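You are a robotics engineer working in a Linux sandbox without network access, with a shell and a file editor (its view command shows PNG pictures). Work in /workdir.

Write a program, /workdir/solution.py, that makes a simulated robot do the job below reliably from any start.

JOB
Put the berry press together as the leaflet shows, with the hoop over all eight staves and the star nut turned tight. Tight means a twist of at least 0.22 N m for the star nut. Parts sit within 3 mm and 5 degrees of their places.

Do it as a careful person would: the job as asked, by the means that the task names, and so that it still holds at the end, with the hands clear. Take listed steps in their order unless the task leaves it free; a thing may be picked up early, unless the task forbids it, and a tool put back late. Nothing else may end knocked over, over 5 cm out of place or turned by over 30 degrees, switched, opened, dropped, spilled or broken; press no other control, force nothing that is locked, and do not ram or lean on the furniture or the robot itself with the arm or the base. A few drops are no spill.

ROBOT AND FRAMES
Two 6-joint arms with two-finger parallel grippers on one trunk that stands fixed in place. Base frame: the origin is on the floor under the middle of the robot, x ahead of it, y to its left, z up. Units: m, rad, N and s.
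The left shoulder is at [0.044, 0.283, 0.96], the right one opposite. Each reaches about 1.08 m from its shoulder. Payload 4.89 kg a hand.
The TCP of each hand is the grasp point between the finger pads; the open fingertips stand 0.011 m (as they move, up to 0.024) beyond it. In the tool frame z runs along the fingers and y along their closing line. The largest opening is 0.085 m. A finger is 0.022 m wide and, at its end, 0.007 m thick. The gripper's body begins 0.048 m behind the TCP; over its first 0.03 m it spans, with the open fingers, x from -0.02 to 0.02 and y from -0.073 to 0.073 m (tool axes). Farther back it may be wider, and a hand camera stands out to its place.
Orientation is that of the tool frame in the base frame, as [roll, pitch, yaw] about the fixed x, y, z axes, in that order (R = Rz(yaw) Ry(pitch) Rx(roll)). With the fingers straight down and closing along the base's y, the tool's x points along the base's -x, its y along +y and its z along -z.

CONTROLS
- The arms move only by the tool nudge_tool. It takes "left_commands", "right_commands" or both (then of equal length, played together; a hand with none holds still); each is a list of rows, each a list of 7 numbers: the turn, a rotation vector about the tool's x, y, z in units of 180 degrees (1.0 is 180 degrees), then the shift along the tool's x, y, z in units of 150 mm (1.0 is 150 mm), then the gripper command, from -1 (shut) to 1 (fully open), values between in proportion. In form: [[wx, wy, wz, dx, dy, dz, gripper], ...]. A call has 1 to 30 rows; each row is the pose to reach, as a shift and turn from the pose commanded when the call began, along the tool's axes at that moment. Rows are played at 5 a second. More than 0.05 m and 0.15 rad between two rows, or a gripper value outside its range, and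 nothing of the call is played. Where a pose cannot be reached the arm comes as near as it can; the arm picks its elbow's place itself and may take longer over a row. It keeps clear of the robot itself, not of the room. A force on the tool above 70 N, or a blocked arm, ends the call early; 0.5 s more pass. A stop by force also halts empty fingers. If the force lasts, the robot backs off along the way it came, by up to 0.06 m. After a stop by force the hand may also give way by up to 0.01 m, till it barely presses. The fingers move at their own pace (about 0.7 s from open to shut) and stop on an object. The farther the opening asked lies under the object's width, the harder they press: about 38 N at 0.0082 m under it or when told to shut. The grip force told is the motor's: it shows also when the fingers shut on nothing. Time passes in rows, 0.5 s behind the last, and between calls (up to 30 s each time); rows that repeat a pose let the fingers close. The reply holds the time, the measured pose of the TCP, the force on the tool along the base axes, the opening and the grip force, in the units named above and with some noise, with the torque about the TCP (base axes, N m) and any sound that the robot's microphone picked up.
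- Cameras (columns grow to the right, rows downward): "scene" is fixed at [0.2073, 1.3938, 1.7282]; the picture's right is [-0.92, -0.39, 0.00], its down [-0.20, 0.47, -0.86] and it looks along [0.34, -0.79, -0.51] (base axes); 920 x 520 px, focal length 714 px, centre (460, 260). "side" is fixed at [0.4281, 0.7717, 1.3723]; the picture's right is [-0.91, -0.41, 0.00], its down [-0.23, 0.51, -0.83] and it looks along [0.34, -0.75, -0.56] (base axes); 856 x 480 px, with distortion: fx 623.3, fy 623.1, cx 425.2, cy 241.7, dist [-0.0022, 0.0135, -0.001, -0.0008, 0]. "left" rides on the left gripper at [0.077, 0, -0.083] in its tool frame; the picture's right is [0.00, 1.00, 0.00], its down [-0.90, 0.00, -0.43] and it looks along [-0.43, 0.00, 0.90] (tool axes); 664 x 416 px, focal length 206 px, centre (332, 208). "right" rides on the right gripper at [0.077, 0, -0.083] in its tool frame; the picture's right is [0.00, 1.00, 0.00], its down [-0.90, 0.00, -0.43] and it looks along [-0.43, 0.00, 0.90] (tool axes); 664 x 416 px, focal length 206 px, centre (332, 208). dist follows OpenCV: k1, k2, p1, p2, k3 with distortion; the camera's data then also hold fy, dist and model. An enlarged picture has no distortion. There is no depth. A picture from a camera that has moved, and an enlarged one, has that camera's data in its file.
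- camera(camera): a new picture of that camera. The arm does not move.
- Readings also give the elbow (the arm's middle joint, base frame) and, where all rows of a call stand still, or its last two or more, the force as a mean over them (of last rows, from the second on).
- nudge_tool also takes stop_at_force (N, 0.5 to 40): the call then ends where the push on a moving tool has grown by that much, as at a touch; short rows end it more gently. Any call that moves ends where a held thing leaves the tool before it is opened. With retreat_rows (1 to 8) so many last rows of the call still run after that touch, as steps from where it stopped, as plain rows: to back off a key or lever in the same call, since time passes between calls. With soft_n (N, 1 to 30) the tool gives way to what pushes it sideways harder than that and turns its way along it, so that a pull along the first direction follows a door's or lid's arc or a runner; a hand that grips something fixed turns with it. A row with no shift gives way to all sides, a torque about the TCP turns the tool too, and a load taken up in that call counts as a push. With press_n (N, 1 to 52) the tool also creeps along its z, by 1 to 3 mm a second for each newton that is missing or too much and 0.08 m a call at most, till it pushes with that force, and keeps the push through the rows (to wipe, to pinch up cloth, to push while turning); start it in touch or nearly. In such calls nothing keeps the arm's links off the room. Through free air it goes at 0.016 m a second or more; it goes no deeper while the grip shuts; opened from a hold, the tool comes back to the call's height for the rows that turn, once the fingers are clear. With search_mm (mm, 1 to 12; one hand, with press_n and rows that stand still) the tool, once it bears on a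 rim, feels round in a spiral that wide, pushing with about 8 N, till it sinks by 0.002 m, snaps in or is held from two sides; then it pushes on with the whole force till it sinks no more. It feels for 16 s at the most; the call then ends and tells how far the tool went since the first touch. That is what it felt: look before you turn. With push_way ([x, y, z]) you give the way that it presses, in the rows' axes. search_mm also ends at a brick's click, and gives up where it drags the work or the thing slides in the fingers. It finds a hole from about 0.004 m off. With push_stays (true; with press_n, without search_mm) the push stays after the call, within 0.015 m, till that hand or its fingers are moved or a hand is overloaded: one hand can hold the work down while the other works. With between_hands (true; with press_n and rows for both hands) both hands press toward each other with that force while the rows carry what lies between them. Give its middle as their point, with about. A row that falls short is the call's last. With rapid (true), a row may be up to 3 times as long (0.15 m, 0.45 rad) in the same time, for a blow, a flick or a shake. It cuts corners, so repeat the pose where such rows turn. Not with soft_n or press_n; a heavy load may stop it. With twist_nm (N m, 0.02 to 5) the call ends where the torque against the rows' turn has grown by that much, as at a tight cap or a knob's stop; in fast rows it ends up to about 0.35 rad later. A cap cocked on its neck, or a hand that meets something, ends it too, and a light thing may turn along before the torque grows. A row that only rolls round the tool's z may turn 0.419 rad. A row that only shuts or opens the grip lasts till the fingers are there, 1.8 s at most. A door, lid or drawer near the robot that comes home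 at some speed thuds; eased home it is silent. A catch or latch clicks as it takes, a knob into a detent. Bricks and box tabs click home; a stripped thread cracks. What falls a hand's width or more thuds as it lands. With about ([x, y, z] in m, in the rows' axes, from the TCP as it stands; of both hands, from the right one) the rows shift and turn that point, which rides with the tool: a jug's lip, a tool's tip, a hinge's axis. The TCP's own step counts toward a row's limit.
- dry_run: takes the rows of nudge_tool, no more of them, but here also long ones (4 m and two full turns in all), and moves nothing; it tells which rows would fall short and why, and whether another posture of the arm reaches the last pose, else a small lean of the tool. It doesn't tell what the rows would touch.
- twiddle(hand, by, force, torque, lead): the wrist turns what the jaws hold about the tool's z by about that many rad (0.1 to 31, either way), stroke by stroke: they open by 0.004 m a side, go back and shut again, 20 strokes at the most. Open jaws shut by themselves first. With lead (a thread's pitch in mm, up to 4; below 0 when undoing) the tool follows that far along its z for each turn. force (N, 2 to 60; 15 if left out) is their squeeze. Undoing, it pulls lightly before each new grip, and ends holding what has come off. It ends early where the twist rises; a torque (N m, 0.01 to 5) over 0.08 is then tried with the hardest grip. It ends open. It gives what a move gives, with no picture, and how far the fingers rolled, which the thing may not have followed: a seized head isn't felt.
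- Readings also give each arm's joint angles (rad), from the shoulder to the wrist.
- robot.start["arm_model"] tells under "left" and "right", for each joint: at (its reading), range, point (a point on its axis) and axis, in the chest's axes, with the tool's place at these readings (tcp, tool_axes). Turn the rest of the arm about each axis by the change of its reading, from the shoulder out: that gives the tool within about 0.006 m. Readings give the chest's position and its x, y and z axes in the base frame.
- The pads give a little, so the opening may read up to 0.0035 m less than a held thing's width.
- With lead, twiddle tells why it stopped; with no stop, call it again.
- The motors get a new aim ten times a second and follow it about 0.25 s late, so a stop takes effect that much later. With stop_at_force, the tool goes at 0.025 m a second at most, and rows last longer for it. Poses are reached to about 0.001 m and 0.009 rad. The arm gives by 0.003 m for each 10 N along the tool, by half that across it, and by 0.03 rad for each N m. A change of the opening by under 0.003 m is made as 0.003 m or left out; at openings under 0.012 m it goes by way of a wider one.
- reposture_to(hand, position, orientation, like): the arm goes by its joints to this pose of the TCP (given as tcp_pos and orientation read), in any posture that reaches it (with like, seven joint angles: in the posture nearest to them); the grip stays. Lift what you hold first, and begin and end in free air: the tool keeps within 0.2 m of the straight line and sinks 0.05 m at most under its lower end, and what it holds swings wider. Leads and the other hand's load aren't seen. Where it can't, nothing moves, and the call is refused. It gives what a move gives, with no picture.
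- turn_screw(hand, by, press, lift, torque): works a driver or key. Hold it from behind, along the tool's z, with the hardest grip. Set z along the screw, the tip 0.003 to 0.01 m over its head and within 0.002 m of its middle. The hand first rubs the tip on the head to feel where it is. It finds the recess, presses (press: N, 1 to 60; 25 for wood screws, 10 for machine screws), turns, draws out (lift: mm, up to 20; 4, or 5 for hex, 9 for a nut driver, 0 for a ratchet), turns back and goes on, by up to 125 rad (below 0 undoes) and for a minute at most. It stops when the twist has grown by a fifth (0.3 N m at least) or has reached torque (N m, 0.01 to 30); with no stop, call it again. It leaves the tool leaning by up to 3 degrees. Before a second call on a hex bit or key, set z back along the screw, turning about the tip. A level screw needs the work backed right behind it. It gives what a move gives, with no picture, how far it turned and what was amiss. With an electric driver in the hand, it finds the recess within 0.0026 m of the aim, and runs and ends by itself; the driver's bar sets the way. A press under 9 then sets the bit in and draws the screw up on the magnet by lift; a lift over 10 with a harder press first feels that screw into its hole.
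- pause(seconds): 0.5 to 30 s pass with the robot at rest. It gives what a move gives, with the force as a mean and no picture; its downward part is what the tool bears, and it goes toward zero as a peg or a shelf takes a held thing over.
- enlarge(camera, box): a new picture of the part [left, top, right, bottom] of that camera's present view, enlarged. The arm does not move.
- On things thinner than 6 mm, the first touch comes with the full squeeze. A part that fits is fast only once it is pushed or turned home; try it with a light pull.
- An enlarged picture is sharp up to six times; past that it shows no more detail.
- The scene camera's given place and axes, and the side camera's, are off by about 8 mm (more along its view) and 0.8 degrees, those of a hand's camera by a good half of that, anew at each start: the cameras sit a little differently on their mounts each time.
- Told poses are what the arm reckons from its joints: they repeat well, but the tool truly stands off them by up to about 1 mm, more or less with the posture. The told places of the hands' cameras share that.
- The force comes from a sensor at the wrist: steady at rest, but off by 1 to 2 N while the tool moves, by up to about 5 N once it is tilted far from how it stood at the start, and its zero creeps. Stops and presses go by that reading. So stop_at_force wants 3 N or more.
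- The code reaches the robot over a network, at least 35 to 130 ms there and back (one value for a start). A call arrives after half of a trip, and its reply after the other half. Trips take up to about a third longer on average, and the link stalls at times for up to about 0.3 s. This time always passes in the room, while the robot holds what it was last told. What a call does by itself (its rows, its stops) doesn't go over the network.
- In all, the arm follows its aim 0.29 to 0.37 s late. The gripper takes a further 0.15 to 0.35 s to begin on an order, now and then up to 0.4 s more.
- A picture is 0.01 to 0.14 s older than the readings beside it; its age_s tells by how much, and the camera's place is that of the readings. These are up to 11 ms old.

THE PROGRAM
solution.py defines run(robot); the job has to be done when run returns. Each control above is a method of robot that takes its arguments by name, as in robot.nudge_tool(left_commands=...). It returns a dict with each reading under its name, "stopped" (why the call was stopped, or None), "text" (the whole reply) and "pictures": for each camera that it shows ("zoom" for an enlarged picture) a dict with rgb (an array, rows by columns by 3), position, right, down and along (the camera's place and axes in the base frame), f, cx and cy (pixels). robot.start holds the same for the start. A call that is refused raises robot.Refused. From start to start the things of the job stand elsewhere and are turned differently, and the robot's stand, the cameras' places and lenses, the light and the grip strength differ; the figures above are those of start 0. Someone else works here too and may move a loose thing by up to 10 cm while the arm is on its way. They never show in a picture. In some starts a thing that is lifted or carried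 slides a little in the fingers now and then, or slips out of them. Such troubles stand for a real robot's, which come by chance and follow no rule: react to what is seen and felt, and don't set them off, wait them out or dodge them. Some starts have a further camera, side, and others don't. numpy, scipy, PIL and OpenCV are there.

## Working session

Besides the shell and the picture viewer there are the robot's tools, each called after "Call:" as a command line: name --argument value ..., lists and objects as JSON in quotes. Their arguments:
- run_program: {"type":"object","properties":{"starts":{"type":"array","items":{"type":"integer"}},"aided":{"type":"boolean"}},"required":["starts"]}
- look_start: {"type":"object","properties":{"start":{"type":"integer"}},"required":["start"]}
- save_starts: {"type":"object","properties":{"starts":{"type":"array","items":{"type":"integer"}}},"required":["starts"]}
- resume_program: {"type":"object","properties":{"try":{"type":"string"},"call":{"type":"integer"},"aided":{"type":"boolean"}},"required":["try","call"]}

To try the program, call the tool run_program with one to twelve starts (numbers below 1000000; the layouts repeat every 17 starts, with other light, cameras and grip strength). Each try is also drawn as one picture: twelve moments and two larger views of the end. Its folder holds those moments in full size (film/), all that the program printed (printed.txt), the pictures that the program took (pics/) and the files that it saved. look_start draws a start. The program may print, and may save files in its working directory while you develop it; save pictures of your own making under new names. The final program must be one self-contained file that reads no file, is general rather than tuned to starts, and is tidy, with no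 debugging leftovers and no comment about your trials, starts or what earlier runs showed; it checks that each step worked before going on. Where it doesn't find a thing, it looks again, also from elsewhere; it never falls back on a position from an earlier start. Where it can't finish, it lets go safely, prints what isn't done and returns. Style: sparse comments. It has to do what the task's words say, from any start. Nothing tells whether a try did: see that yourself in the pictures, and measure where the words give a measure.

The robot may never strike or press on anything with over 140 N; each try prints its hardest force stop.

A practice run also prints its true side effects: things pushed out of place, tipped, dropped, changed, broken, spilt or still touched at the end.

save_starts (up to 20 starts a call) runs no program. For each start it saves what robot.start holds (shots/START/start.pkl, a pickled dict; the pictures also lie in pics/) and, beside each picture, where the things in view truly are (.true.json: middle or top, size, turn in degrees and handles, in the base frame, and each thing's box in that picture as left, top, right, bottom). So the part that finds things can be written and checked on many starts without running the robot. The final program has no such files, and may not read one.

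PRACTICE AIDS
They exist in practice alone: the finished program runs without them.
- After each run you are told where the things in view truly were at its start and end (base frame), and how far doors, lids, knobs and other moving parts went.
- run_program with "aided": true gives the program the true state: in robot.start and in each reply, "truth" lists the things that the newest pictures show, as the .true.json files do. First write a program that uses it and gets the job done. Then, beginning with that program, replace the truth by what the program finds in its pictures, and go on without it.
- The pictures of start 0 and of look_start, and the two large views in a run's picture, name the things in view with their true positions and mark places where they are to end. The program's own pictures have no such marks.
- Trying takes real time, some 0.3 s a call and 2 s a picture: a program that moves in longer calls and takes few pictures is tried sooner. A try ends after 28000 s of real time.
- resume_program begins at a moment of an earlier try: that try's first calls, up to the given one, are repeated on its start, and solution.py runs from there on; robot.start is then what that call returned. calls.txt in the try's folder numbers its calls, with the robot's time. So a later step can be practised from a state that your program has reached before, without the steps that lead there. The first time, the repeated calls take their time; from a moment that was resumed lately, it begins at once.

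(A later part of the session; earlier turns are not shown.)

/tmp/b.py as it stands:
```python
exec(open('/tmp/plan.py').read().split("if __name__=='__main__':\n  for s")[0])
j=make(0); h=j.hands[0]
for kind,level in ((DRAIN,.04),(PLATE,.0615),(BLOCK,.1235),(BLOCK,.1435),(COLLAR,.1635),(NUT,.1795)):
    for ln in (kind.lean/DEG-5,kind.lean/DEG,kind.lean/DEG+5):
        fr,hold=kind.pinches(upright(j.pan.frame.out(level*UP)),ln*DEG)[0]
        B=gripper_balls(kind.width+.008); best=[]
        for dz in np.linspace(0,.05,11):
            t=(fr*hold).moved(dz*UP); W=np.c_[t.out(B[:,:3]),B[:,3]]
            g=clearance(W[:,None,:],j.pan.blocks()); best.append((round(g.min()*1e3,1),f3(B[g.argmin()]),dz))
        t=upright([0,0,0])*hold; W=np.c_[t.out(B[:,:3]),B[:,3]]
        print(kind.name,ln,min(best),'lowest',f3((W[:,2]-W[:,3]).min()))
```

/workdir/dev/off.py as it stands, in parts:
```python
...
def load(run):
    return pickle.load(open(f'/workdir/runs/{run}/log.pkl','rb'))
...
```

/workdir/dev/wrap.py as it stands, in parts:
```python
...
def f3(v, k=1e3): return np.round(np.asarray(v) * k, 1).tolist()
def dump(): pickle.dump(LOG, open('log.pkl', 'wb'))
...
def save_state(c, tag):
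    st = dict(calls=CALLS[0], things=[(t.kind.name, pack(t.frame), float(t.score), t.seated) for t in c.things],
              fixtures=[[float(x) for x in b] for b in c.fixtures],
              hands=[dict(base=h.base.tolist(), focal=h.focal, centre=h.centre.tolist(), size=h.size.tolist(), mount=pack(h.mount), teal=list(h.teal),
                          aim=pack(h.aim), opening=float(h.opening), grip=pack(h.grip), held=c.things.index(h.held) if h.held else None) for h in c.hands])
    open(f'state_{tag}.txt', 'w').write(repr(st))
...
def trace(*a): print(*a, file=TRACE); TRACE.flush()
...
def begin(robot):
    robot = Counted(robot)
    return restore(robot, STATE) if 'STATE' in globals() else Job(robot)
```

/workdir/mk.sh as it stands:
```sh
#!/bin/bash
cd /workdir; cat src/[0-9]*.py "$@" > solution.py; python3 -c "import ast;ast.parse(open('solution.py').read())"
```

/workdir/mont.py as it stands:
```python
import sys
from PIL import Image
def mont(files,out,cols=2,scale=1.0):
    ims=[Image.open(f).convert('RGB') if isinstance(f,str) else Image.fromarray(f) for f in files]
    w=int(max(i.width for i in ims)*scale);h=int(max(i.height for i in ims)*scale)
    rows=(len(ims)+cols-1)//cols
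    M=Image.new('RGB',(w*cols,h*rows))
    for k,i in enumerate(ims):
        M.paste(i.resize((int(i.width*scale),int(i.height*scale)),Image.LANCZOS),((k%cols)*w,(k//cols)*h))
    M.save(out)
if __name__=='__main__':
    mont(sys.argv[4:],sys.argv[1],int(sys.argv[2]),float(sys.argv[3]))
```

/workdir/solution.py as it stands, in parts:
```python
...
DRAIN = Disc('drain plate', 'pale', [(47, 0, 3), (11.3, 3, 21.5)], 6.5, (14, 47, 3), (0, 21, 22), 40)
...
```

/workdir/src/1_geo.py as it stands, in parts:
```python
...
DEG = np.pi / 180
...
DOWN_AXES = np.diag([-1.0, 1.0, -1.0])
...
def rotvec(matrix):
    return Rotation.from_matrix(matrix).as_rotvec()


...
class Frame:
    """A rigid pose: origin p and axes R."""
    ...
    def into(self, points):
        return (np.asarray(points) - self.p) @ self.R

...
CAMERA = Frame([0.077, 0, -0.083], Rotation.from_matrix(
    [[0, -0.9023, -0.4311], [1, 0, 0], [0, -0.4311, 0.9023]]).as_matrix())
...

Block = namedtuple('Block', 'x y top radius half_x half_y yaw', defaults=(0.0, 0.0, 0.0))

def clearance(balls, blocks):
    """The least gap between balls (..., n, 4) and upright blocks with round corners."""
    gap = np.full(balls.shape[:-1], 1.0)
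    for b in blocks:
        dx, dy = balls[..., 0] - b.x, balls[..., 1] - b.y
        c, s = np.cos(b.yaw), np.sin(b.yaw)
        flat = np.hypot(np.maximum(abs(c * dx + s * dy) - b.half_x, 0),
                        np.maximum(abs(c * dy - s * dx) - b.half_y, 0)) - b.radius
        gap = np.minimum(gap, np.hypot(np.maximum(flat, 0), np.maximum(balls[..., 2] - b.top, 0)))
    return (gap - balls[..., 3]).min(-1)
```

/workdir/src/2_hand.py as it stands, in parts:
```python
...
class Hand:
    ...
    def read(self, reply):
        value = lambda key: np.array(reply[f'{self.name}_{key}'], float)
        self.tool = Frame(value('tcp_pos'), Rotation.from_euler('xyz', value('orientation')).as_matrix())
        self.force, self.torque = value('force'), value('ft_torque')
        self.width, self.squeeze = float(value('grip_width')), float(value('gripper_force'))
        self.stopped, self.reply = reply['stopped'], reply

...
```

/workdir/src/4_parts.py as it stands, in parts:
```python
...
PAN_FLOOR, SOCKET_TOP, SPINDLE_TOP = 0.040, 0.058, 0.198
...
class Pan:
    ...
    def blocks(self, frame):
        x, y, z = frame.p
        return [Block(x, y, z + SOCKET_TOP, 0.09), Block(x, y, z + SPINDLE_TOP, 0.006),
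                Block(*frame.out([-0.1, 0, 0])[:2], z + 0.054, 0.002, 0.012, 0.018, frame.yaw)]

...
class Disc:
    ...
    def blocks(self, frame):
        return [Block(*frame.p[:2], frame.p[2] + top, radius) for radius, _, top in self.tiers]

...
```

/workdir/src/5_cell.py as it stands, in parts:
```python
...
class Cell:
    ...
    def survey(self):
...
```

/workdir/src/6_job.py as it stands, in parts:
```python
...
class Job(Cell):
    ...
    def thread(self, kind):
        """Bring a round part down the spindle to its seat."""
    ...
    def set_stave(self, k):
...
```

```bash
cd /workdir; python3 - <<'E'
s=open('src/1_geo.py').read()
s=s.replace("'x y top radius half_x half_y yaw', defaults=(0.0, 0.0, 0.0))","'x y top radius half_x half_y yaw bore', defaults=(0.0, 0.0, 0.0, 0.0))")
s=s.replace("""                        np.maximum(abs(c * dy - s * dx) - b.half_y, 0)) - b.radius
        gap = np.minimum(gap, np.hypot(np.maximum(flat, 0), np.maximum(balls[..., 2] - b.top, 0)))
""","""                        np.maximum(abs(c * dy - s * dx) - b.half_y, 0))
        flat = np.maximum(np.maximum(flat - b.radius, b.bore - flat), 0)
        gap = np.minimum(gap, np.hypot(flat, np.maximum(balls[..., 2] - b.top, 0)))
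""")
open('src/1_geo.py','w').write(s)
s=open('src/4_parts.py').read()
s=s.replace("""        return [Block(x, y, z + SOCKET_TOP, 0.09), Block(x, y, z + SPINDLE_TOP, 0.006),
""","""        return [Block(x, y, z + PAN_FLOOR, 0.09), Block(x, y, z + SOCKET_TOP, 0.09, bore=0.048),
                Block(x, y, z + SPINDLE_TOP, 0.006),
""")
s=s.replace("frame.p[2] + top, radius) for","frame.p[2] + top, radius, bore=self.bore) for")
open('src/4_parts.py','w').write(s)
E
python3 /tmp/plan.py; python3 /tmp/b.py | head -3
```

```text
0 drai:l40(3.8) s7l s0l s1l s6l s2l s5l s3l s4l hoop:r30(3.6) pres:l30(3.5) oak :r30(3.8) oak :r30(3.8) thru:r25(3.4) star:r25(4.8) 2.1
1 drai:l40(3.8) s7l s0l s1l s6l s2l s5l s3l s4l hoop:r30(3.6) pres:l30(3.6) oak :r30(3.8) oak :r30(3.8) thru:r25(3.4) star:r25(4.8) 2.0
2 drai:l40(3.8) s7r s0l35 s1l s6l s2l s5l s3l s4l hoop:r30(3.5) pres:l30(3.5) oak :r30(3.8) oak :r30(3.9) thru:r25(3.4) star:r25(4.8) 2.0
3 drai:l40(3.8) s7l s0l s1l s6l s2l s5l s3l s4l hoop:r30(3.5) pres:l30(3.5) oak :r30(3.8) oak :r30(3.8) thru:r25(3.4) star:r25(4.8) 2.0
4 drai:l40(3.8) s7l s0l s1l s6l s2l s5l s3l s4l hoop:r30(3.6) pres:l30(3.5) oak :r30(3.8) oak :r30(3.8) thru:r25(3.4) star:r25(4.8) 2.2
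5 drai:l40(3.8) s7l s0l s1l s6l s2l s5l s3l s4l hoop:r30(3.6) pres:l30(3.5) oak :r30(3.8) oak :r30(3.8) thru:r25(3.4) star:r25(4.8) 2.0
6 drai:l40(3.8) s7l s0l s1l s6l s2l s5l s3l s4l hoop:r30(3.6) pres:l30(3.5) oak :l30(3.8) oak :r30(3.8) thru:r25(3.4) star:r25(4.8) 2.0
7 drai:l40(3.8) s7l s0l s1l s6l s2l s5l s3l s4l hoop:r30(3.6) pres:l30(3.5) oak :r30(3.8) oak :r30(3.8) thru:r25(3.4) star:r25(4.8) 1.9
8 drai:l40(3.8) s7l s0l s1l s6l s2l s5l s3l s4l hoop:r30(3.6) pres:l30(3.5) oak :r30(3.8) oak :r30(3.9) thru:r25(3.4) star:r25(4.8) 2.0
9 drai:l40(3.8) s7l s0l s1l s6l s2l s5l s3l s4l hoop:r30(3.5) pres:l30(3.5) oak :r30(3.8) oak :r30(3.8) thru:r25(3.4) star:r25(4.8) 2.1
10 drai:l40(3.8) s7l s0l s1l s6l s2l s5l s3l s4l hoop:r30(3.6) pres:l30(3.5) oak :l30(3.8) oak :r30(3.9) thru:r25(3.4) star:r25(4.8) 2.0
11 drai:l40(3.8) s7l s0l s1l s6l s2l s5l s3l s4l hoop:r30(3.5) pres:l30(3.5) oak :r30(3.8) oak :r30(3.8) thru:r25(3.4) star:r25(4.8) 1.8
12 drai:l40(3.8) s7l s0l s1l s6l s2l s5l s3l s4l hoop:r30(3.6) pres:l30(3.5) oak :r30(3.8) oak :r30(3.8) thru:l25(3.4) star:r25(4.8) 1.9
13 drai:l40(3.8) s7l s0l s1l s6l s2l s5l s3l s4l hoop:r30(3.6) pres:l30(3.5) oak :l30(3.8) oak :r30(3.8) thru:r25(3.4) star:r25(4.8) 1.9
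14 drai:l40(3.8) s7l s0l s1l s6l s2l s5l s3l s4l hoop:r30(3.6) pres:l30(3.5) oak :r30(3.8) oak :r30(3.8) thru:r25(3.4) star:r25(4.8) 2.0
15 drai:l40(3.8) s7l s0l s1l s6l s2l s5l s3l s4l hoop:r30(3.6) pres:l30(3.5) oak :r30(3.8) oak :r30(3.8) thru:r25(3.4) star:r25(4.8) 2.0
16 drai:l40(3.8) s7l s0l s1l s6l s2l s5l s3l s4l hoop:r30(3.6) pres:l30(3.5) oak :r30(3.8) oak :r30(3.9) thru:r25(3.4) star:r25(4.8) 2.1
drain plate 35.0 (np.float64(2.6), [-45.0, 0.0, -97.0, 18.0], np.float64(0.0)) lowest 8.3
drain plate 40.0 (np.float64(8.0), [-5.0, -21.0, 6.1, 7.0], np.float64(0.0)) lowest 8.1
drain plate 45.0 (np.float64(8.0), [5.0, -21.0, 17.1, 7.0], np.float64(0.0)) lowest 8.0
```

```bash
cd /workdir; cat > dev/t_a.py <<'E'
def run(robot):
    c = begin(robot)
    try:
        c.survey(); save_state(c, 'survey')
        print([(t.kind.name[:9], f3(t.frame.p[:2]), round(t.score, 2)) for t in c.things])
        c.thread(DRAIN); save_state(c, 'drain')
        for k in (7, 0, 1, 6):
            c.set_stave(k); save_state(c, f's{k}')
    except Exception:
        traceback.print_exc(file=sys.stdout)
    dump()
E
./mk.sh dev/wrap.py dev/t_a.py
```

```text
(no output)
```

Call:
run_program --starts '[0]'

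```text
start 0: the program ran to its end; ended at 242 s after 110 calls; force stops 0; side effects: none; picture: runs/009_start0/film.png
truly, at the start (base frame, m): oak stave middle [0.667, 0.29, 0.79], turned -90.0 degrees; oak stave middle [0.713, 0.29, 0.79], turned -90.0 degrees; oak stave middle [0.759, 0.29, 0.79], turned -90.0 degrees; oak stave middle [0.805, 0.29, 0.79], turned -90.0 degrees; oak stave middle [0.667, 0.22, 0.79], turned -90.0 degrees; oak stave middle [0.713, 0.22, 0.79], turned -90.0 degrees; oak stave middle [0.759, 0.22, 0.79], turned -90.0 degrees; oak stave middle [0.805, 0.22, 0.79], turned -90.0 degrees; drain plate middle [0.584, 0.129, 0.751], turned 10.0 degrees; basket hoop middle [0.857, -0.194, 0.75], turned -98.0 degrees; pressing plate middle [0.903, 0.385, 0.771], turned -136.0 degrees; oak block middle [0.669, -0.128, 0.75], turned 21.0 degrees; oak block middle [0.665, -0.426, 0.75], turned 178.0 degrees; thrust collar middle [0.764, -0.408, 0.748], turned 79.0 degrees; star nut middle [0.652, -0.251, 0.752], turned -138.0 degrees; press pan middle [0.755, 0.05, 0.839], turned -90.0 degrees
truly, at the end (base frame, m): oak stave middle [0.805, 0.09, 0.825], turned -44.0 degrees; oak stave middle [0.766, -0.006, 0.825], turned -1.0 degrees; oak stave middle [0.806, 0.01, 0.825], turned 46.0 degrees; oak stave middle [0.822, 0.05, 0.825], turned -90.0 degrees; oak stave middle [0.667, 0.22, 0.79], turned -90.0 degrees; oak stave middle [0.713, 0.22, 0.79], turned -90.0 degrees; oak stave middle [0.759, 0.22, 0.79], turned -90.0 degrees; oak stave middle [0.805, 0.22, 0.79], turned -90.0 degrees; drain plate middle [0.766, 0.049, 0.791], turned 4.0 degrees; basket hoop middle [0.857, -0.194, 0.75], turned -98.0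 degrees; pressing plate middle [0.903, 0.385, 0.771], turned -136.0 degrees; oak block middle [0.669, -0.128, 0.75], turned 21.0 degrees; oak block middle [0.665, -0.426, 0.75], turned 178.0 degrees; thrust collar middle [0.764, -0.408, 0.748], turned 79.0 degrees; star nut middle [0.652, -0.251, 0.752], turned -138.0 degrees; press pan middle [0.755, 0.05, 0.839], turned -90.0 degrees
[('press pan', [766.0, 49.7], 1.0), ('oak stave', [667.2, 219.2], 0.62), ('oak stave', [712.5, 219.4], 0.51), ('oak stave', [711.5, 288.8], 0.77), ('oak stave', [666.2, 287.7], 0.57), ('oak stave', [758.2, 220.3], 0.58), ('oak stave', [757.0, 289.7], 0.62), ('oak stave', [803.3, 221.4], 0.6), ('oak stave', [802.2, 290.5], 0.7), ('pressing ', [895.0, 386.7], 0.84), ('drain pla', [588.3, 123.7], 0.72), ('hoop', [856.0, -192.3], 0.92), ('oak block', [667.0, -128.3], 0.96), ('oak block', [665.2, -419.9], 0.79), ('thrust co', [762.0, -402.3], 0.84), ('star nut', [652.0, -250.3], 0.96)]
```

```bash
cd /workdir; d=$(ls -d runs/*_start0 | tail -1); echo $d; grep -v "survey\|find_\|calibrate\|vantage" $d/trace.txt | cut -c1-330 | head -70
```

```text
runs/009_start0
   fit <genexpr> [2] q 0.53 at [762.2, 50.3, 742.5] moved [-0.1, -0.0, 0.0] [0.0, 0.0, 0.22]
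   fit <genexpr> [2] q 0.51 at [762.3, 50.3, 742.4] moved [-0.0, -0.0, 0.0] [0.0, 0.0, -0.16]
   fit <genexpr> [2] q 0.56 at [762.3, 50.3, 742.4] moved [-0.0, -0.0, -0.0] [0.0, 0.0, 3.28]
   fit <genexpr> [2] q 0.96 at [762.4, 50.2, 742.4] moved [0.1, -0.0, -0.1] [0.0, 0.0, 4.8]
   fit <genexpr> [2] q 0.96 at [762.4, 50.2, 742.3] moved [0.1, -0.0, -0.1] [0.0, 0.0, -0.2]
   fit <genexpr> [2] q 0.97 at [762.4, 50.2, 742.3] moved [0.1, -0.1, -0.1] [0.0, 0.0, -5.19]
   fit <genexpr> [2] q 0.55 at [762.3, 50.3, 742.4] moved [-0.0, -0.0, -0.1] [0.0, 0.0, -2.89]
   fit <genexpr> [2] q 0.51 at [762.3, 50.3, 742.4] moved [0.0, -0.0, -0.1] [0.0, 0.0, 0.0]
   fit <genexpr> [2] q 0.53 at [762.3, 50.3, 742.4] moved [0.0, -0.0, -0.0] [0.0, 0.0, -0.35]
   fit locate [16] q 0.77 at [582.7, 128.7, 740.6] moved [-1.5, 0.0, -0.3] [0.0, 0.0, 0.0]
36 l thread/pick t 63.5 n 6 at [574.3, 131.4, 817.2] err [-0.2, -0.3, 0.2] [0.07, -0.02, -0.14] F [-0.8, -0.2, -0.2] T [0.01, -0.07, 0.12] w 39.6    
   fit pick [17] q 0.79 at [583.3, 128.3, 739.4] moved [0.7, -0.2, -1.2] [0.0, 0.0, 0.0]
38 l thread/pick t 65.0 n 3 at [574.4, 131.6, 796.2] err [-0.7, 0.3, 0.4] [0.02, 0.12, -0.22] F [-0.9, -0.4, -0.2] T [0.02, -0.1, 0.14] w 39.6    
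39 l thread/pick t 67.1 n 7 at [575.3, 131.5, 770.6] err [0.2, 0.2, -0.2] [0.02, 0.12, -0.22] F [0.0, 0.3, -0.2] T [-0.05, 0.01, 0.05] w 39.6 {'stop_at_force': 8}   
40 l pick/jaws t 69.4 n 5 at [575.3, 131.5, 770.8] err [0.2, 0.2, -0.0] [-0.02, 0.14, -0.15] F [0.3, -0.4, 0.6] T [-0.06, 0.03, 0.1] w 23.3    
41 l thread/pick t 71.2 n 5 at [575.0, 131.7, 801.2] err [-0.1, 0.4, 0.4] [0.02, 0.12, -0.22] F [-0.8, -0.7, -1.9] T [0.03, -0.13, 0.13] w 22.6    
42 l run/thread t 74.6 n 13 at [757.9, 53.0, 982.7] err [0.0, 0.3, 0.3] [0.02, 0.12, -0.22] F [-0.5, -0.3, -1.1] T [0.01, -0.05, 0.08] w 22.6    
   fit measure_held [18] q 0.96 at [767.3, 48.2, 950.5] moved [1.9, -1.2, -0.8] [0.18, -0.55, 0.0]
   fit measure_pan [19] q 0.95 at [765.3, 47.5, 738.8] moved [-0.7, -2.2, -2.2] [0.0, 0.0, 0.0]
   fit measure_pan [19] q 0.95 at [765.4, 47.7, 738.7] moved [0.0, 0.1, -0.0] [0.0, 0.0, 0.71]
45 l run/thread t 76.1 n 2 at [755.9, 52.4, 973.0] err [-0.3, 0.0, 0.0] [-0.13, -0.04, -0.16] F [-1.5, 0.0, -0.4] T [0.01, -0.1, 0.12] w 22.6    
46 l run/thread t 78.8 n 10 at [756.5, 53.0, 957.2] err [0.3, 0.6, 0.2] [-0.13, -0.04, -0.16] F [-1.1, 0.2, -0.7] T [0.02, -0.07, 0.09] w 22.6 {'stop_at_force': 5}   
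47 l run/thread t 82.6 n 15 at [756.2, 53.1, 883.9] err [-0.0, 0.7, -0.1] [-0.13, -0.04, -0.16] F [-0.7, -0.4, -0.7] T [0.04, -0.04, 0.13] w 22.6 {'stop_at_force': 8}   
48 l run/thread t 86.3 n 15 at [756.5, 53.1, 816.5] err [0.3, 0.7, 0.5] [-0.13, -0.04, -0.16] F [-0.8, 0.1, -0.7] T [-0.01, -0.05, 0.08] w 22.6 {'stop_at_force': 8}   
49 l run/thread t 88.8 n 9 at [756.2, 53.1, 810.5] err [-0.0, 0.7, 2.5] [-0.48, -0.22, -0.15] F [-0.1, -0.1, -0.1] T [-0.01, -0.04, 0.09] w 22.6 {'stop_at_force': 4} stopped in row 9 (left hand): the force on the tool changed by as much as was asked; the commanded pose now lies on the row's line, as far along as the tool got NOT
50 l release/jaws t 90.9 n 5 at [756.2, 53.1, 810.5] err [0.0, 0.0, 0.0] [0.0, 0.0, 0.0] F [-0.4, -0.1, -0.3] T [-0.01, -0.05, 0.1] w 30.3    
51 l thread/release t 93.7 n 10 at [756.6, 53.4, 980.5] err [0.4, 0.3, 0.0] [-0.0, 0.0, -0.0] F [-1.1, -0.6, -0.5] T [0.04, -0.12, 0.13] w 30.3    
52 l set_stave/pick t 98.3 n 17 at [756.6, 296.5, 884.8] err [-0.3, -0.1, 0.0] [-0.02, -0.18, -0.13] F [-1.0, 0.2, 1.2] T [0.05, -0.1, 0.1] w 21.5    
   fit pick [20] q 0.99 at [757.2, 293.6, 745.5] moved [-0.3, -3.9, -0.3] [0.0, 0.0, 0.36]
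54 l set_stave/pick t 99.8 n 3 at [757.6, 300.6, 864.6] err [0.5, 0.1, 0.2] [-0.02, -0.18, 0.03] F [-0.6, 0.1, 1.0] T [0.04, -0.07, 0.09] w 21.5    
55 l set_stave/pick t 101.9 n 7 at [757.2, 300.5, 839.7] err [0.1, 0.0, 0.3] [0.1, -0.18, 0.03] F [-0.6, -0.3, 1.3] T [0.11, -0.07, 0.09] w 21.5 {'stop_at_force': 8}   
56 l pick/jaws t 104.0 n 5 at [757.4, 300.5, 839.7] err [0.3, 0.0, 0.3] [0.1, -0.28, 0.08] F [-0.1, -0.3, 1.5] T [0.14, -0.1, 0.09] w 8.1    
57 l set_stave/pick t 105.8 n 5 at [757.5, 300.6, 869.5] err [0.4, 0.1, 0.1] [0.1, -0.18, 0.03] F [-0.4, -0.4, 0.2] T [0.07, -0.02, 0.07] w 8.1    
58 l run/set_stave t 109.1 n 13 at [782.1, 148.6, 955.0] err [-0.4, -0.0, 0.1] [0.16, -0.09, 0.22] F [-0.4, 0.1, -0.8] T [-0.04, -0.05, 0.06] w 8.1    
59 l run/set_stave t 112.4 n 13 at [808.2, -3.1, 905.0] err [0.3, 0.1, 0.1] [0.0, -0.11, -0.0] F [0.0, 0.1, 0.1] T [-0.04, 0.05, 0.02] w 8.1    
   fit measure_held [21] q 0.84 at [816.0, 2.9, 810.6] moved [1.3, 2.5, -0.2] [0.64, 0.21, 0.03]
   fit measure_pan [22] q 0.96 at [766.2, 48.5, 738.4] moved [0.8, 0.8, -0.3] [0.0, 0.0, 0.0]
   fit measure_pan [22] q 0.91 at [766.2, 48.6, 738.3] moved [0.0, 0.1, -0.1] [0.0, 0.0, 0.07]
62 l run/set_stave t 114.5 n 5 at [799.6, 4.4, 893.8] err [0.2, -0.4, 0.0] [0.35, 0.06, -0.07] F [0.5, 0.0, -0.2] T [0.01, 0.06, 0.06] w 8.1    
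63 l set_stave/insert t 116.7 n 18 at [798.8, 4.5, 890.1] err [-0.6, -0.3, 12.3] [-0.14, -0.03, -0.13] F [-0.3, -0.3, -1.0] T [-0.08, 0.12, 0.0] w 8.1 {'stop_at_force': 4} stopped in row 8 (left hand): the force on the tool changed by as much as was asked; the commanded pose now lies on the row's line, as far along as the tool g
64 l set_stave/insert t 136.0 n 3 at [798.9, 5.4, 873.4] err [0.1, 0.9, -16.7] [0.07, -0.34, -0.23] F [-1.0, -0.1, 7.2] T [0.09, 0.07, 0.0] w 8.1 {'press_n': 8, 'search_mm': 3}  NOT OK the left tool went since the first touch: [-0.0002, 0.0011, -0.001]
65 l release/jaws t 138.5 n 5 at [798.8, 5.3, 873.5] err [-0.1, -0.1, 0.1] [0.0, 0.0, 0.0] F [0.1, 0.2, 0.0] T [-0.03, 0.04, 0.01] w 15.5    
66 l set_stave/release t 140.1 n 4 at [798.8, 6.6, 909.5] err [-0.1, 1.2, -3.9] [-0.19, 0.46, -0.46] F [0.4, 0.0, -0.2] T [0.01, 0.06, 0.03] w 15.5    
67 l set_stave/pick t 143.5 n 13 at [802.1, 166.9, 959.7] err [1.4, 0.9, -3.7] [0.19, 0.23, -0.38] F [-0.4, -0.1, 0.5] T [0.03, 0.0, 0.07] w 21.5    
68 l set_stave/pick t 146.6 n 12 at [803.9, 298.4, 880.2] err [1.8, 1.0, -4.4] [0.03, 0.33, -0.26] F [-0.9, -0.2, 1.0] T [0.12, -0.1, 0.12] w 21.5    
   fit pick [23] q 0.89 at [803.3, 292.3, 745.6] moved [-1.1, -1.8, -0.1] [0.0, 0.0, 0.32]
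70 l set_stave/pick t 148.1 n 3 at [805.2, 300.1, 860.1] err [2.0, 0.9, -4.4] [0.03, 0.33, -0.46] F [-1.1, -0.1, 0.9] T [0.06, -0.12, 0.13] w 21.5    
71 l set_stave/pick t 150.2 n 7 at [805.1, 299.9, 835.2] err [1.9, 0.7, -4.3] [0.09, 0.38, -0.49] F [-1.2, -0.4, 0.9] T [0.1, -0.15, 0.15] w 21.5 {'stop_at_force': 8}   
72 l pick/jaws t 152.3 n 5 at [805.1, 299.9, 835.2] err [1.9, 0.7, -4.3] [0.09, 0.38, -0.49] F [-0.9, -0.2, 1.1] T [0.1, -0.12, 0.13] w 8.1    
73 l set_stave/pick t 154.1 n 5 at [805.0, 299.7, 865.7] err [1.8, 0.5, -3.8] [0.09, 0.38, -0.49] F [-0.8, 0.2, -0.1] T [-0.03, -0.07, 0.08] w 8.1    
74 l run/set_stave t 157.1 n 10 at [831.9, 57.7, 895.7] err [-0.0, 0.2, -4.2] [0.09, 0.38, -0.47] F [-1.0, 0.3, 0.7] T [0.01, -0.1, 0.1] w 8.1    
   fit measure_held [24] q 0.85 at [830.0, 50.7, 807.9] moved [1.4, -0.6, 1.8] [0.09, 0.07, 0.04]
   fit measure_pan [25] q 0.94 at [764.6, 48.8, 738.9] moved [-1.6, 0.2, 0.6] [0.0, 0.0, 0.0]
   fit measure_pan [25] q 0.93 at [764.5, 48.8, 738.9] moved [-0.1, 0.0, -0.1] [0.0, 0.0, -0.01]
77 l run/set_stave t 159.1 n 5 at [823.6, 57.4, 888.2] err [1.8, 0.5, 0.5] [-0.05, -0.4, -0.42] F [1.7, -0.1, 8.3] T [0.09, -0.25, 0.09] w 8.1    
78 l set_stave/insert t 160.7 n 18 at [822.9, 57.5, 888.1] err [1.1, 0.6, 16.4] [-0.0, 0.16, -0.45] F [-0.6, -0.5, 0.4] T [0.12, -0.08, 0.08] w 8.1 {'stop_at_force': 4} stopped in row 4 (left hand): the force on the tool changed by as much as was asked; the commanded pose now lies on the row's line, as far along as the tool got 
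79 l set_stave/insert t 169.8 n 3 at [821.2, 61.4, 870.2] err [-1.7, 3.9, -17.9] [-0.68, -0.56, -0.54] F [-1.0, -0.2, 1.6] T [0.05, -0.11, 0.13] w 8.1 {'press_n': 8, 'search_mm': 3} stopped in row 3 (left hand): it sank and bears again, or is held from two sides; the commanded pose is now the measured one NOT OK the left tool we
80 l release/jaws t 171.9 n 5 at [821.2, 61.3, 870.2] err [0.0, -0.1, 0.0] [0.11, -0.0, 0.06] F [-0.7, -0.4, 0.6] T [0.08, -0.06, 0.1] w 15.5    
81 l set_stave/release t 173.4 n 4 at [821.4, 61.4, 909.7] err [0.2, 0.0, -0.5] [0.11, -0.0, 0.06] F [-1.1, -0.5, 0.9] T [0.11, -0.12, 0.11] w 15.5    
82 l set_stave/pick t 176.6 n 12 at [665.2, 294.5, 884.5] err [-0.9, -0.1, -0.4] [-0.02, 0.02, 0.21] F [-1.1, -0.8, 0.7] T [0.12, -0.13, 0.14] w 21.5    
   fit pick [26] q 0.73 at [665.4, 288.8, 746.0] moved [0.7, -1.0, 0.0] [0.0, 0.0, 0.64]
84 l set_stave/pick t 178.1 n 3 at [665.2, 295.5, 865.1] err [-0.1, -0.2, 0.2] [0.09, 0.03, -0.04] F [-0.4, -0.2, 1.0] T [0.08, -0.05, 0.08] w 21.5    
85 l set_stave/pick t 180.3 n 7 at [665.2, 295.3, 839.9] err [-0.1, -0.4, -0.0] [0.09, 0.03, -0.04] F [-0.7, 0.0, 1.4] T [0.08, -0.08, 0.1] w 21.5 {'stop_at_force': 8}   
86 l pick/jaws t 182.6 n 5 at [665.4, 295.3, 839.9] err [0.1, -0.4, -0.0] [0.09, -0.18, 0.08] F [0.1, -0.3, 0.9] T [0.09, -0.12, 0.09] w 8.1    
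87 l set_stave/pick t 184.3 n 5 at [665.0, 295.0, 869.9] err [-0.3, -0.7, -0.0] [0.09, -0.02, -0.07] F [-0.5, -0.8, 0.0] T [0.1, -0.06, 0.07] w 8.1    
88 l run/set_stave t 187.8 n 12 at [805.3, 99.9, 904.5] err [-0.1, -1.0, -0.2] [0.05, 0.08, 0.23] F [-1.1, -0.1, 0.1] T [0.02, -0.1, 0.12] w 8.1    
   fit measure_held [27] q 0.93 at [807.9, 95.6, 809.8] moved [1.3, -1.7, -0.8] [1.63, 0.21, 0.02]
   fit measure_pan [28] q 0.91 at [765.6, 48.6, 738.6] moved [1.1, -0.3, -0.2] [0.0, 0.0, 0.0]
   fit measure_pan [28] q 0.90 at [765.8, 48.5, 738.6] moved [0.1, -0.1, -0.0] [0.0, 0.0, -0.05]
91 l run/set_stave t 189.7 n 4 at [804.5, 91.2, 894.0] err [0.4, -0.3, -0.4] [0.02, -0.32, 0.33] F [-0.6, 0.4, 0.4] T [-0.03, -0.01, 0.07] w 8.1    
```

```bash
cd /workdir; cat > tr.sh <<'E'
#!/bin/bash
# ./tr.sh RUN PATTERN : compact trace
grep -E "$2" /workdir/runs/$1/trace.txt | sed -E 's/stopped in row ([0-9]+) \((left|right) hand\): /STOP\1 /; s/the force on the tool changed by as much as was asked/force/; s/; the commanded pose now lies on the row.s line, as far along as the tool got//; s/; the commanded pose is now the measured one/ =meas/; s/the (left|right) tool went since the first touch/went/; s/stop_at_force/saf/; s/, /,/g; s/ +/ /g' | cut -c1-${3:-260}
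E
chmod +x tr.sh; ./tr.sh 009_start0 "insert|measure_held" | tail -11; python3 dev/off.py 009_start0 "[16,17,18,19,20,21,22,27,28]"
```

```text
63 l set_stave/insert t 116.7 n 18 at [798.8,4.5,890.1] err [-0.6,-0.3,12.3] [-0.14,-0.03,-0.13] F [-0.3,-0.3,-1.0] T [-0.08,0.12,0.0] w 8.1 {'saf': 4} STOP8 force NOT OK stopped in row 8 (left hand): the force on the tool changed by as much as was asked; the 
64 l set_stave/insert t 136.0 n 3 at [798.9,5.4,873.4] err [0.1,0.9,-16.7] [0.07,-0.34,-0.23] F [-1.0,-0.1,7.2] T [0.09,0.07,0.0] w 8.1 {'press_n': 8,'search_mm': 3} NOT OK went: [-0.0002,0.0011,-0.001]
 fit measure_held [24] q 0.85 at [830.0,50.7,807.9] moved [1.4,-0.6,1.8] [0.09,0.07,0.04]
78 l set_stave/insert t 160.7 n 18 at [822.9,57.5,888.1] err [1.1,0.6,16.4] [-0.0,0.16,-0.45] F [-0.6,-0.5,0.4] T [0.12,-0.08,0.08] w 8.1 {'saf': 4} STOP4 force NOT OK stopped in row 4 (left hand): the force on the tool changed by as much as was asked; the com
79 l set_stave/insert t 169.8 n 3 at [821.2,61.4,870.2] err [-1.7,3.9,-17.9] [-0.68,-0.56,-0.54] F [-1.0,-0.2,1.6] T [0.05,-0.11,0.13] w 8.1 {'press_n': 8,'search_mm': 3} STOP3 it sank and bears again,or is held from two sides =meas NOT OK went: [-0.0017,0.003
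 fit measure_held [27] q 0.93 at [807.9,95.6,809.8] moved [1.3,-1.7,-0.8] [1.63,0.21,0.02]
92 l set_stave/insert t 191.6 n 18 at [803.9,91.4,891.7] err [-0.2,-0.1,13.3] [0.02,-0.16,0.27] F [-0.9,-0.1,0.7] T [0.05,0.03,0.09] w 8.1 {'saf': 4} STOP7 force NOT OK stopped in row 7 (left hand): the force on the tool changed by as much as was asked; the co
93 l set_stave/insert t 194.9 n 3 at [803.1,91.9,875.1] err [-0.8,0.5,-16.6] [0.11,-0.26,-0.6] F [-1.2,0.0,1.8] T [0.04,-0.11,0.12] w 8.1 {'press_n': 8,'search_mm': 3} STOP3 it sank and bears again,or is held from two sides =meas NOT OK went: [-0.0004,0.0001,-
 fit measure_held [30] q 0.87 at [769.1,-18.4,809.5] moved [1.3,1.3,-0.8] [1.31,0.1,0.04]
107 l set_stave/insert t 219.2 n 18 at [759.7,-6.1,890.2] err [-0.3,-0.1,13.3] [-0.08,-0.19,0.0] F [-0.1,0.0,0.5] T [0.11,0.03,0.07] w 8.1 {'saf': 4} STOP6 force NOT OK stopped in row 6 (left hand): the force on the tool changed by as much as was asked; the co
108 l set_stave/insert t 238.0 n 3 at [758.1,-4.9,872.8] err [-1.6,1.2,-17.4] [-0.35,-0.52,-2.55] F [0.6,-1.4,8.5] T [-0.1,-0.12,0.19] w 8.1 {'press_n': 8,'search_mm': 3} NOT OK went: [-0.0011,0.0011,-0.0009]
```

View /tmp/m.png

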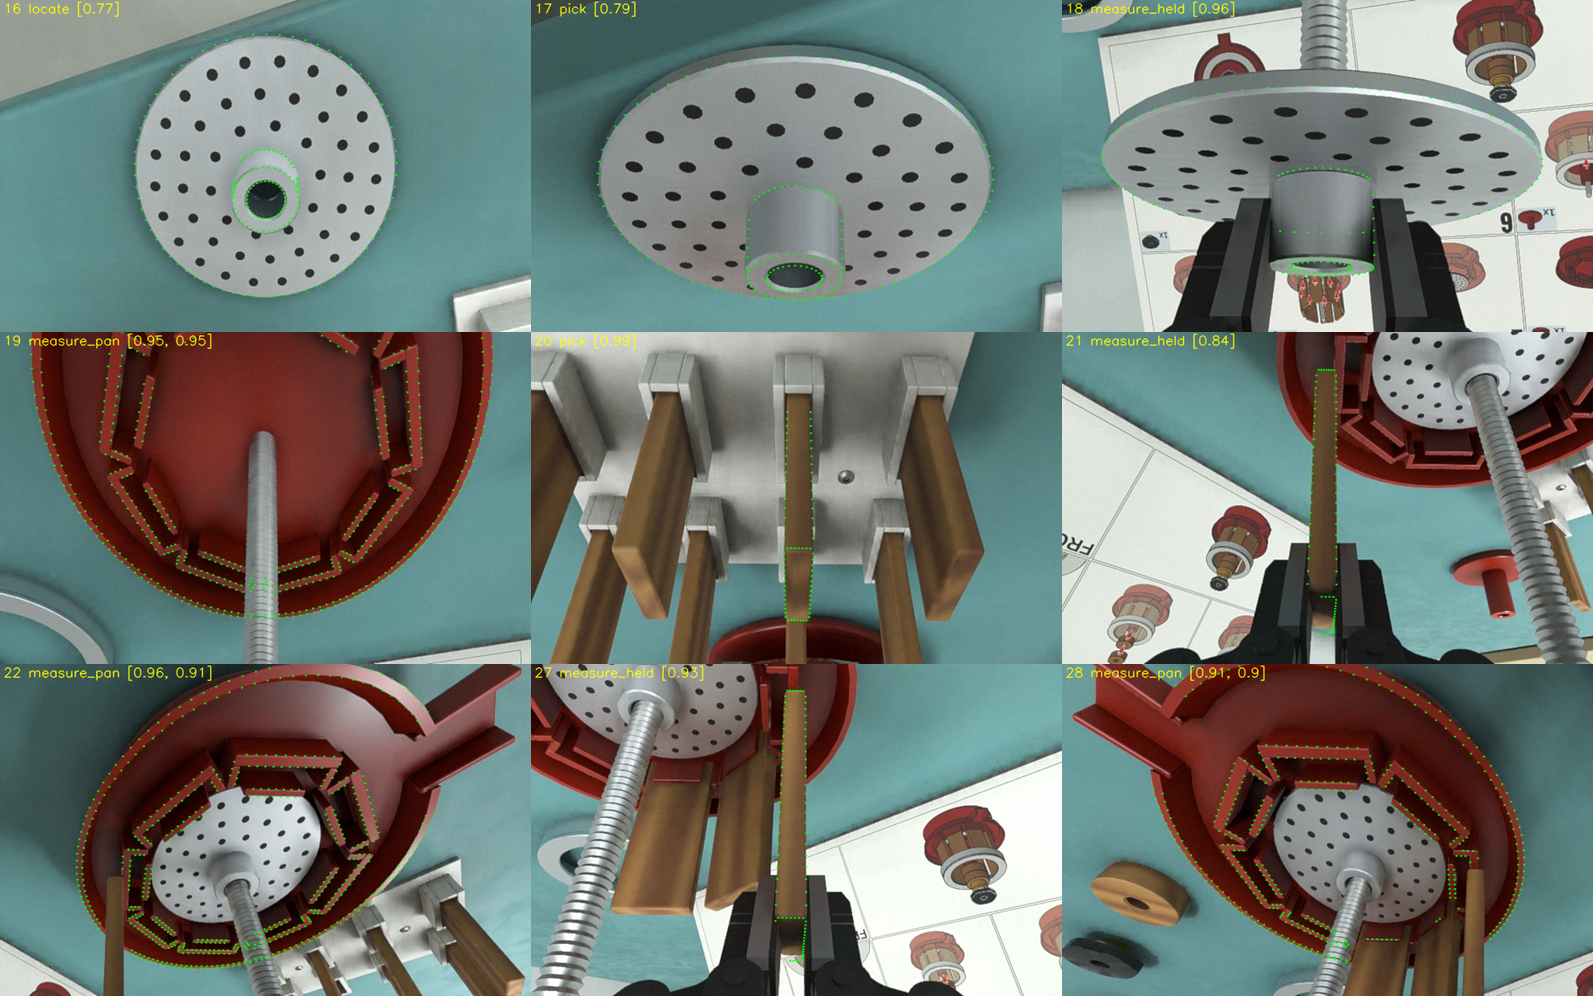

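```bash
cd /workdir; cat > /tmp/a.py <<'E'
exec(open('/workdir/dev/off.py').read().split("if __name__")[0])
L=load('009_start0')
for n,e in enumerate(L[:16]):
    m=Frame(*e['mount']); t=Frame(*e['tool']); y,p,r=Rotation.from_matrix(t.R@DOWN_AXES).as_euler('ZYX',degrees=True)
    print(n,e['hand'][0],e['caller'],f3(t.p),round(y),round(-p),f3(CAMERA.into(m.p)),f3(rotvec(CAMERA.R.T@m.R)),[(round(f['q'],2),round(Frame(*f['out']).yaw/DEG,2),f3(f['out'][0])) for f in e['fits'][-1:]])
for n in (19,22,25,28,31):
    f=L[n]['fits'][-1]; print(n,round(Frame(*f['out']).yaw/DEG,2),f3(f['out'][0]))
E
python3 /tmp/a.py;  python3 dev/off.py 009_start0 "[3,4,5,6,13,14,15,7,12]"
```

```text
0 l find_pan [510.5, 339.8, 1140.2] -17 20 [0.0, 0.0, 0.0] [0.0, 0.0, 0.0] []
1 l find_pan [726.2, 91.6, 1092.4] -16 2 [0.0, 0.0, 0.0] [0.0, 0.0, 0.0] []
2 l find_pan [726.2, 91.6, 1092.4] -16 2 [0.0, 0.0, 0.0] [0.0, 0.0, 0.0] [(0.53, 19.64, [762.3, 50.3, 742.4])]
3 l calibrate [782.6, 43.7, 1054.8] -18 2 [0.0, 0.0, 0.0] [0.0, 0.0, 0.0] [(0.97, 0.99, [765.4, 50.3, 739.1])]
4 l calibrate [761.3, 87.9, 1034.0] -88 17 [0.0, 0.0, 0.0] [0.0, 0.0, 0.0] [(0.97, 0.99, [765.4, 50.3, 739.1])]
5 l calibrate [683.8, 75.9, 1031.6] -18 27 [0.0, 0.0, 0.0] [0.0, 0.0, 0.0] [(0.97, 0.99, [765.4, 50.3, 739.1])]
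6 l calibrate [739.0, 20.9, 1033.1] 52 17 [0.0, 0.0, 0.0] [0.0, 0.0, 0.0] [(0.97, 0.99, [765.4, 50.3, 739.1])]
7 l survey [661.6, 211.2, 1117.4] 11 17 [-1.3, -3.5, 3.9] [-10.4, 12.8, -15.4] []
8 r calibrate [763.7, 49.4, 1052.4] 24 7 [0.0, 0.0, 0.0] [0.0, 0.0, 0.0] [(0.94, 0.29, [766.0, 49.7, 741.0])]
9 r calibrate [754.0, 62.1, 1032.2] -46 12 [0.0, 0.0, 0.0] [0.0, 0.0, 0.0] [(0.94, 0.29, [766.0, 49.7, 741.0])]
10 r calibrate [766.7, 33.5, 1033.1] 95 12 [0.0, 0.0, 0.0] [0.0, 0.0, 0.0] [(0.94, 0.29, [766.0, 49.7, 741.0])]
11 r survey [660.6, -125.3, 1119.1] -3 17 [-0.6, -1.6, -1.1] [-0.8, 5.7, -2.5] []
12 l find_staves [736.2, 262.8, 1007.4] 49 12 [-1.3, -3.5, 3.9] [-10.4, 12.8, -15.4] [(0.7, 0.77, [802.2, 290.5, 745.6])]
13 l find_staves [733.5, 270.7, 1007.7] -1 12 [-1.3, -3.5, 3.9] [-10.4, 12.8, -15.4] [(0.7, 0.77, [802.2, 290.5, 745.6])]
14 l find_staves [738.0, 279.6, 1007.8] -62 12 [-1.3, -3.5, 3.9] [-10.4, 12.8, -15.4] [(0.7, 0.77, [802.2, 290.5, 745.6])]
15 l locate [588.0, 123.2, 929.5] -17 12 [-1.3, -3.5, 3.9] [-10.4, 12.8, -15.4] []
19 1.0 [765.4, 47.7, 738.7]
22 1.07 [766.2, 48.6, 738.3]
25 1.06 [764.5, 48.8, 738.9]
28 1.02 [765.8, 48.5, 738.6]
31 1.0 [765.0, 48.6, 737.9]
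```

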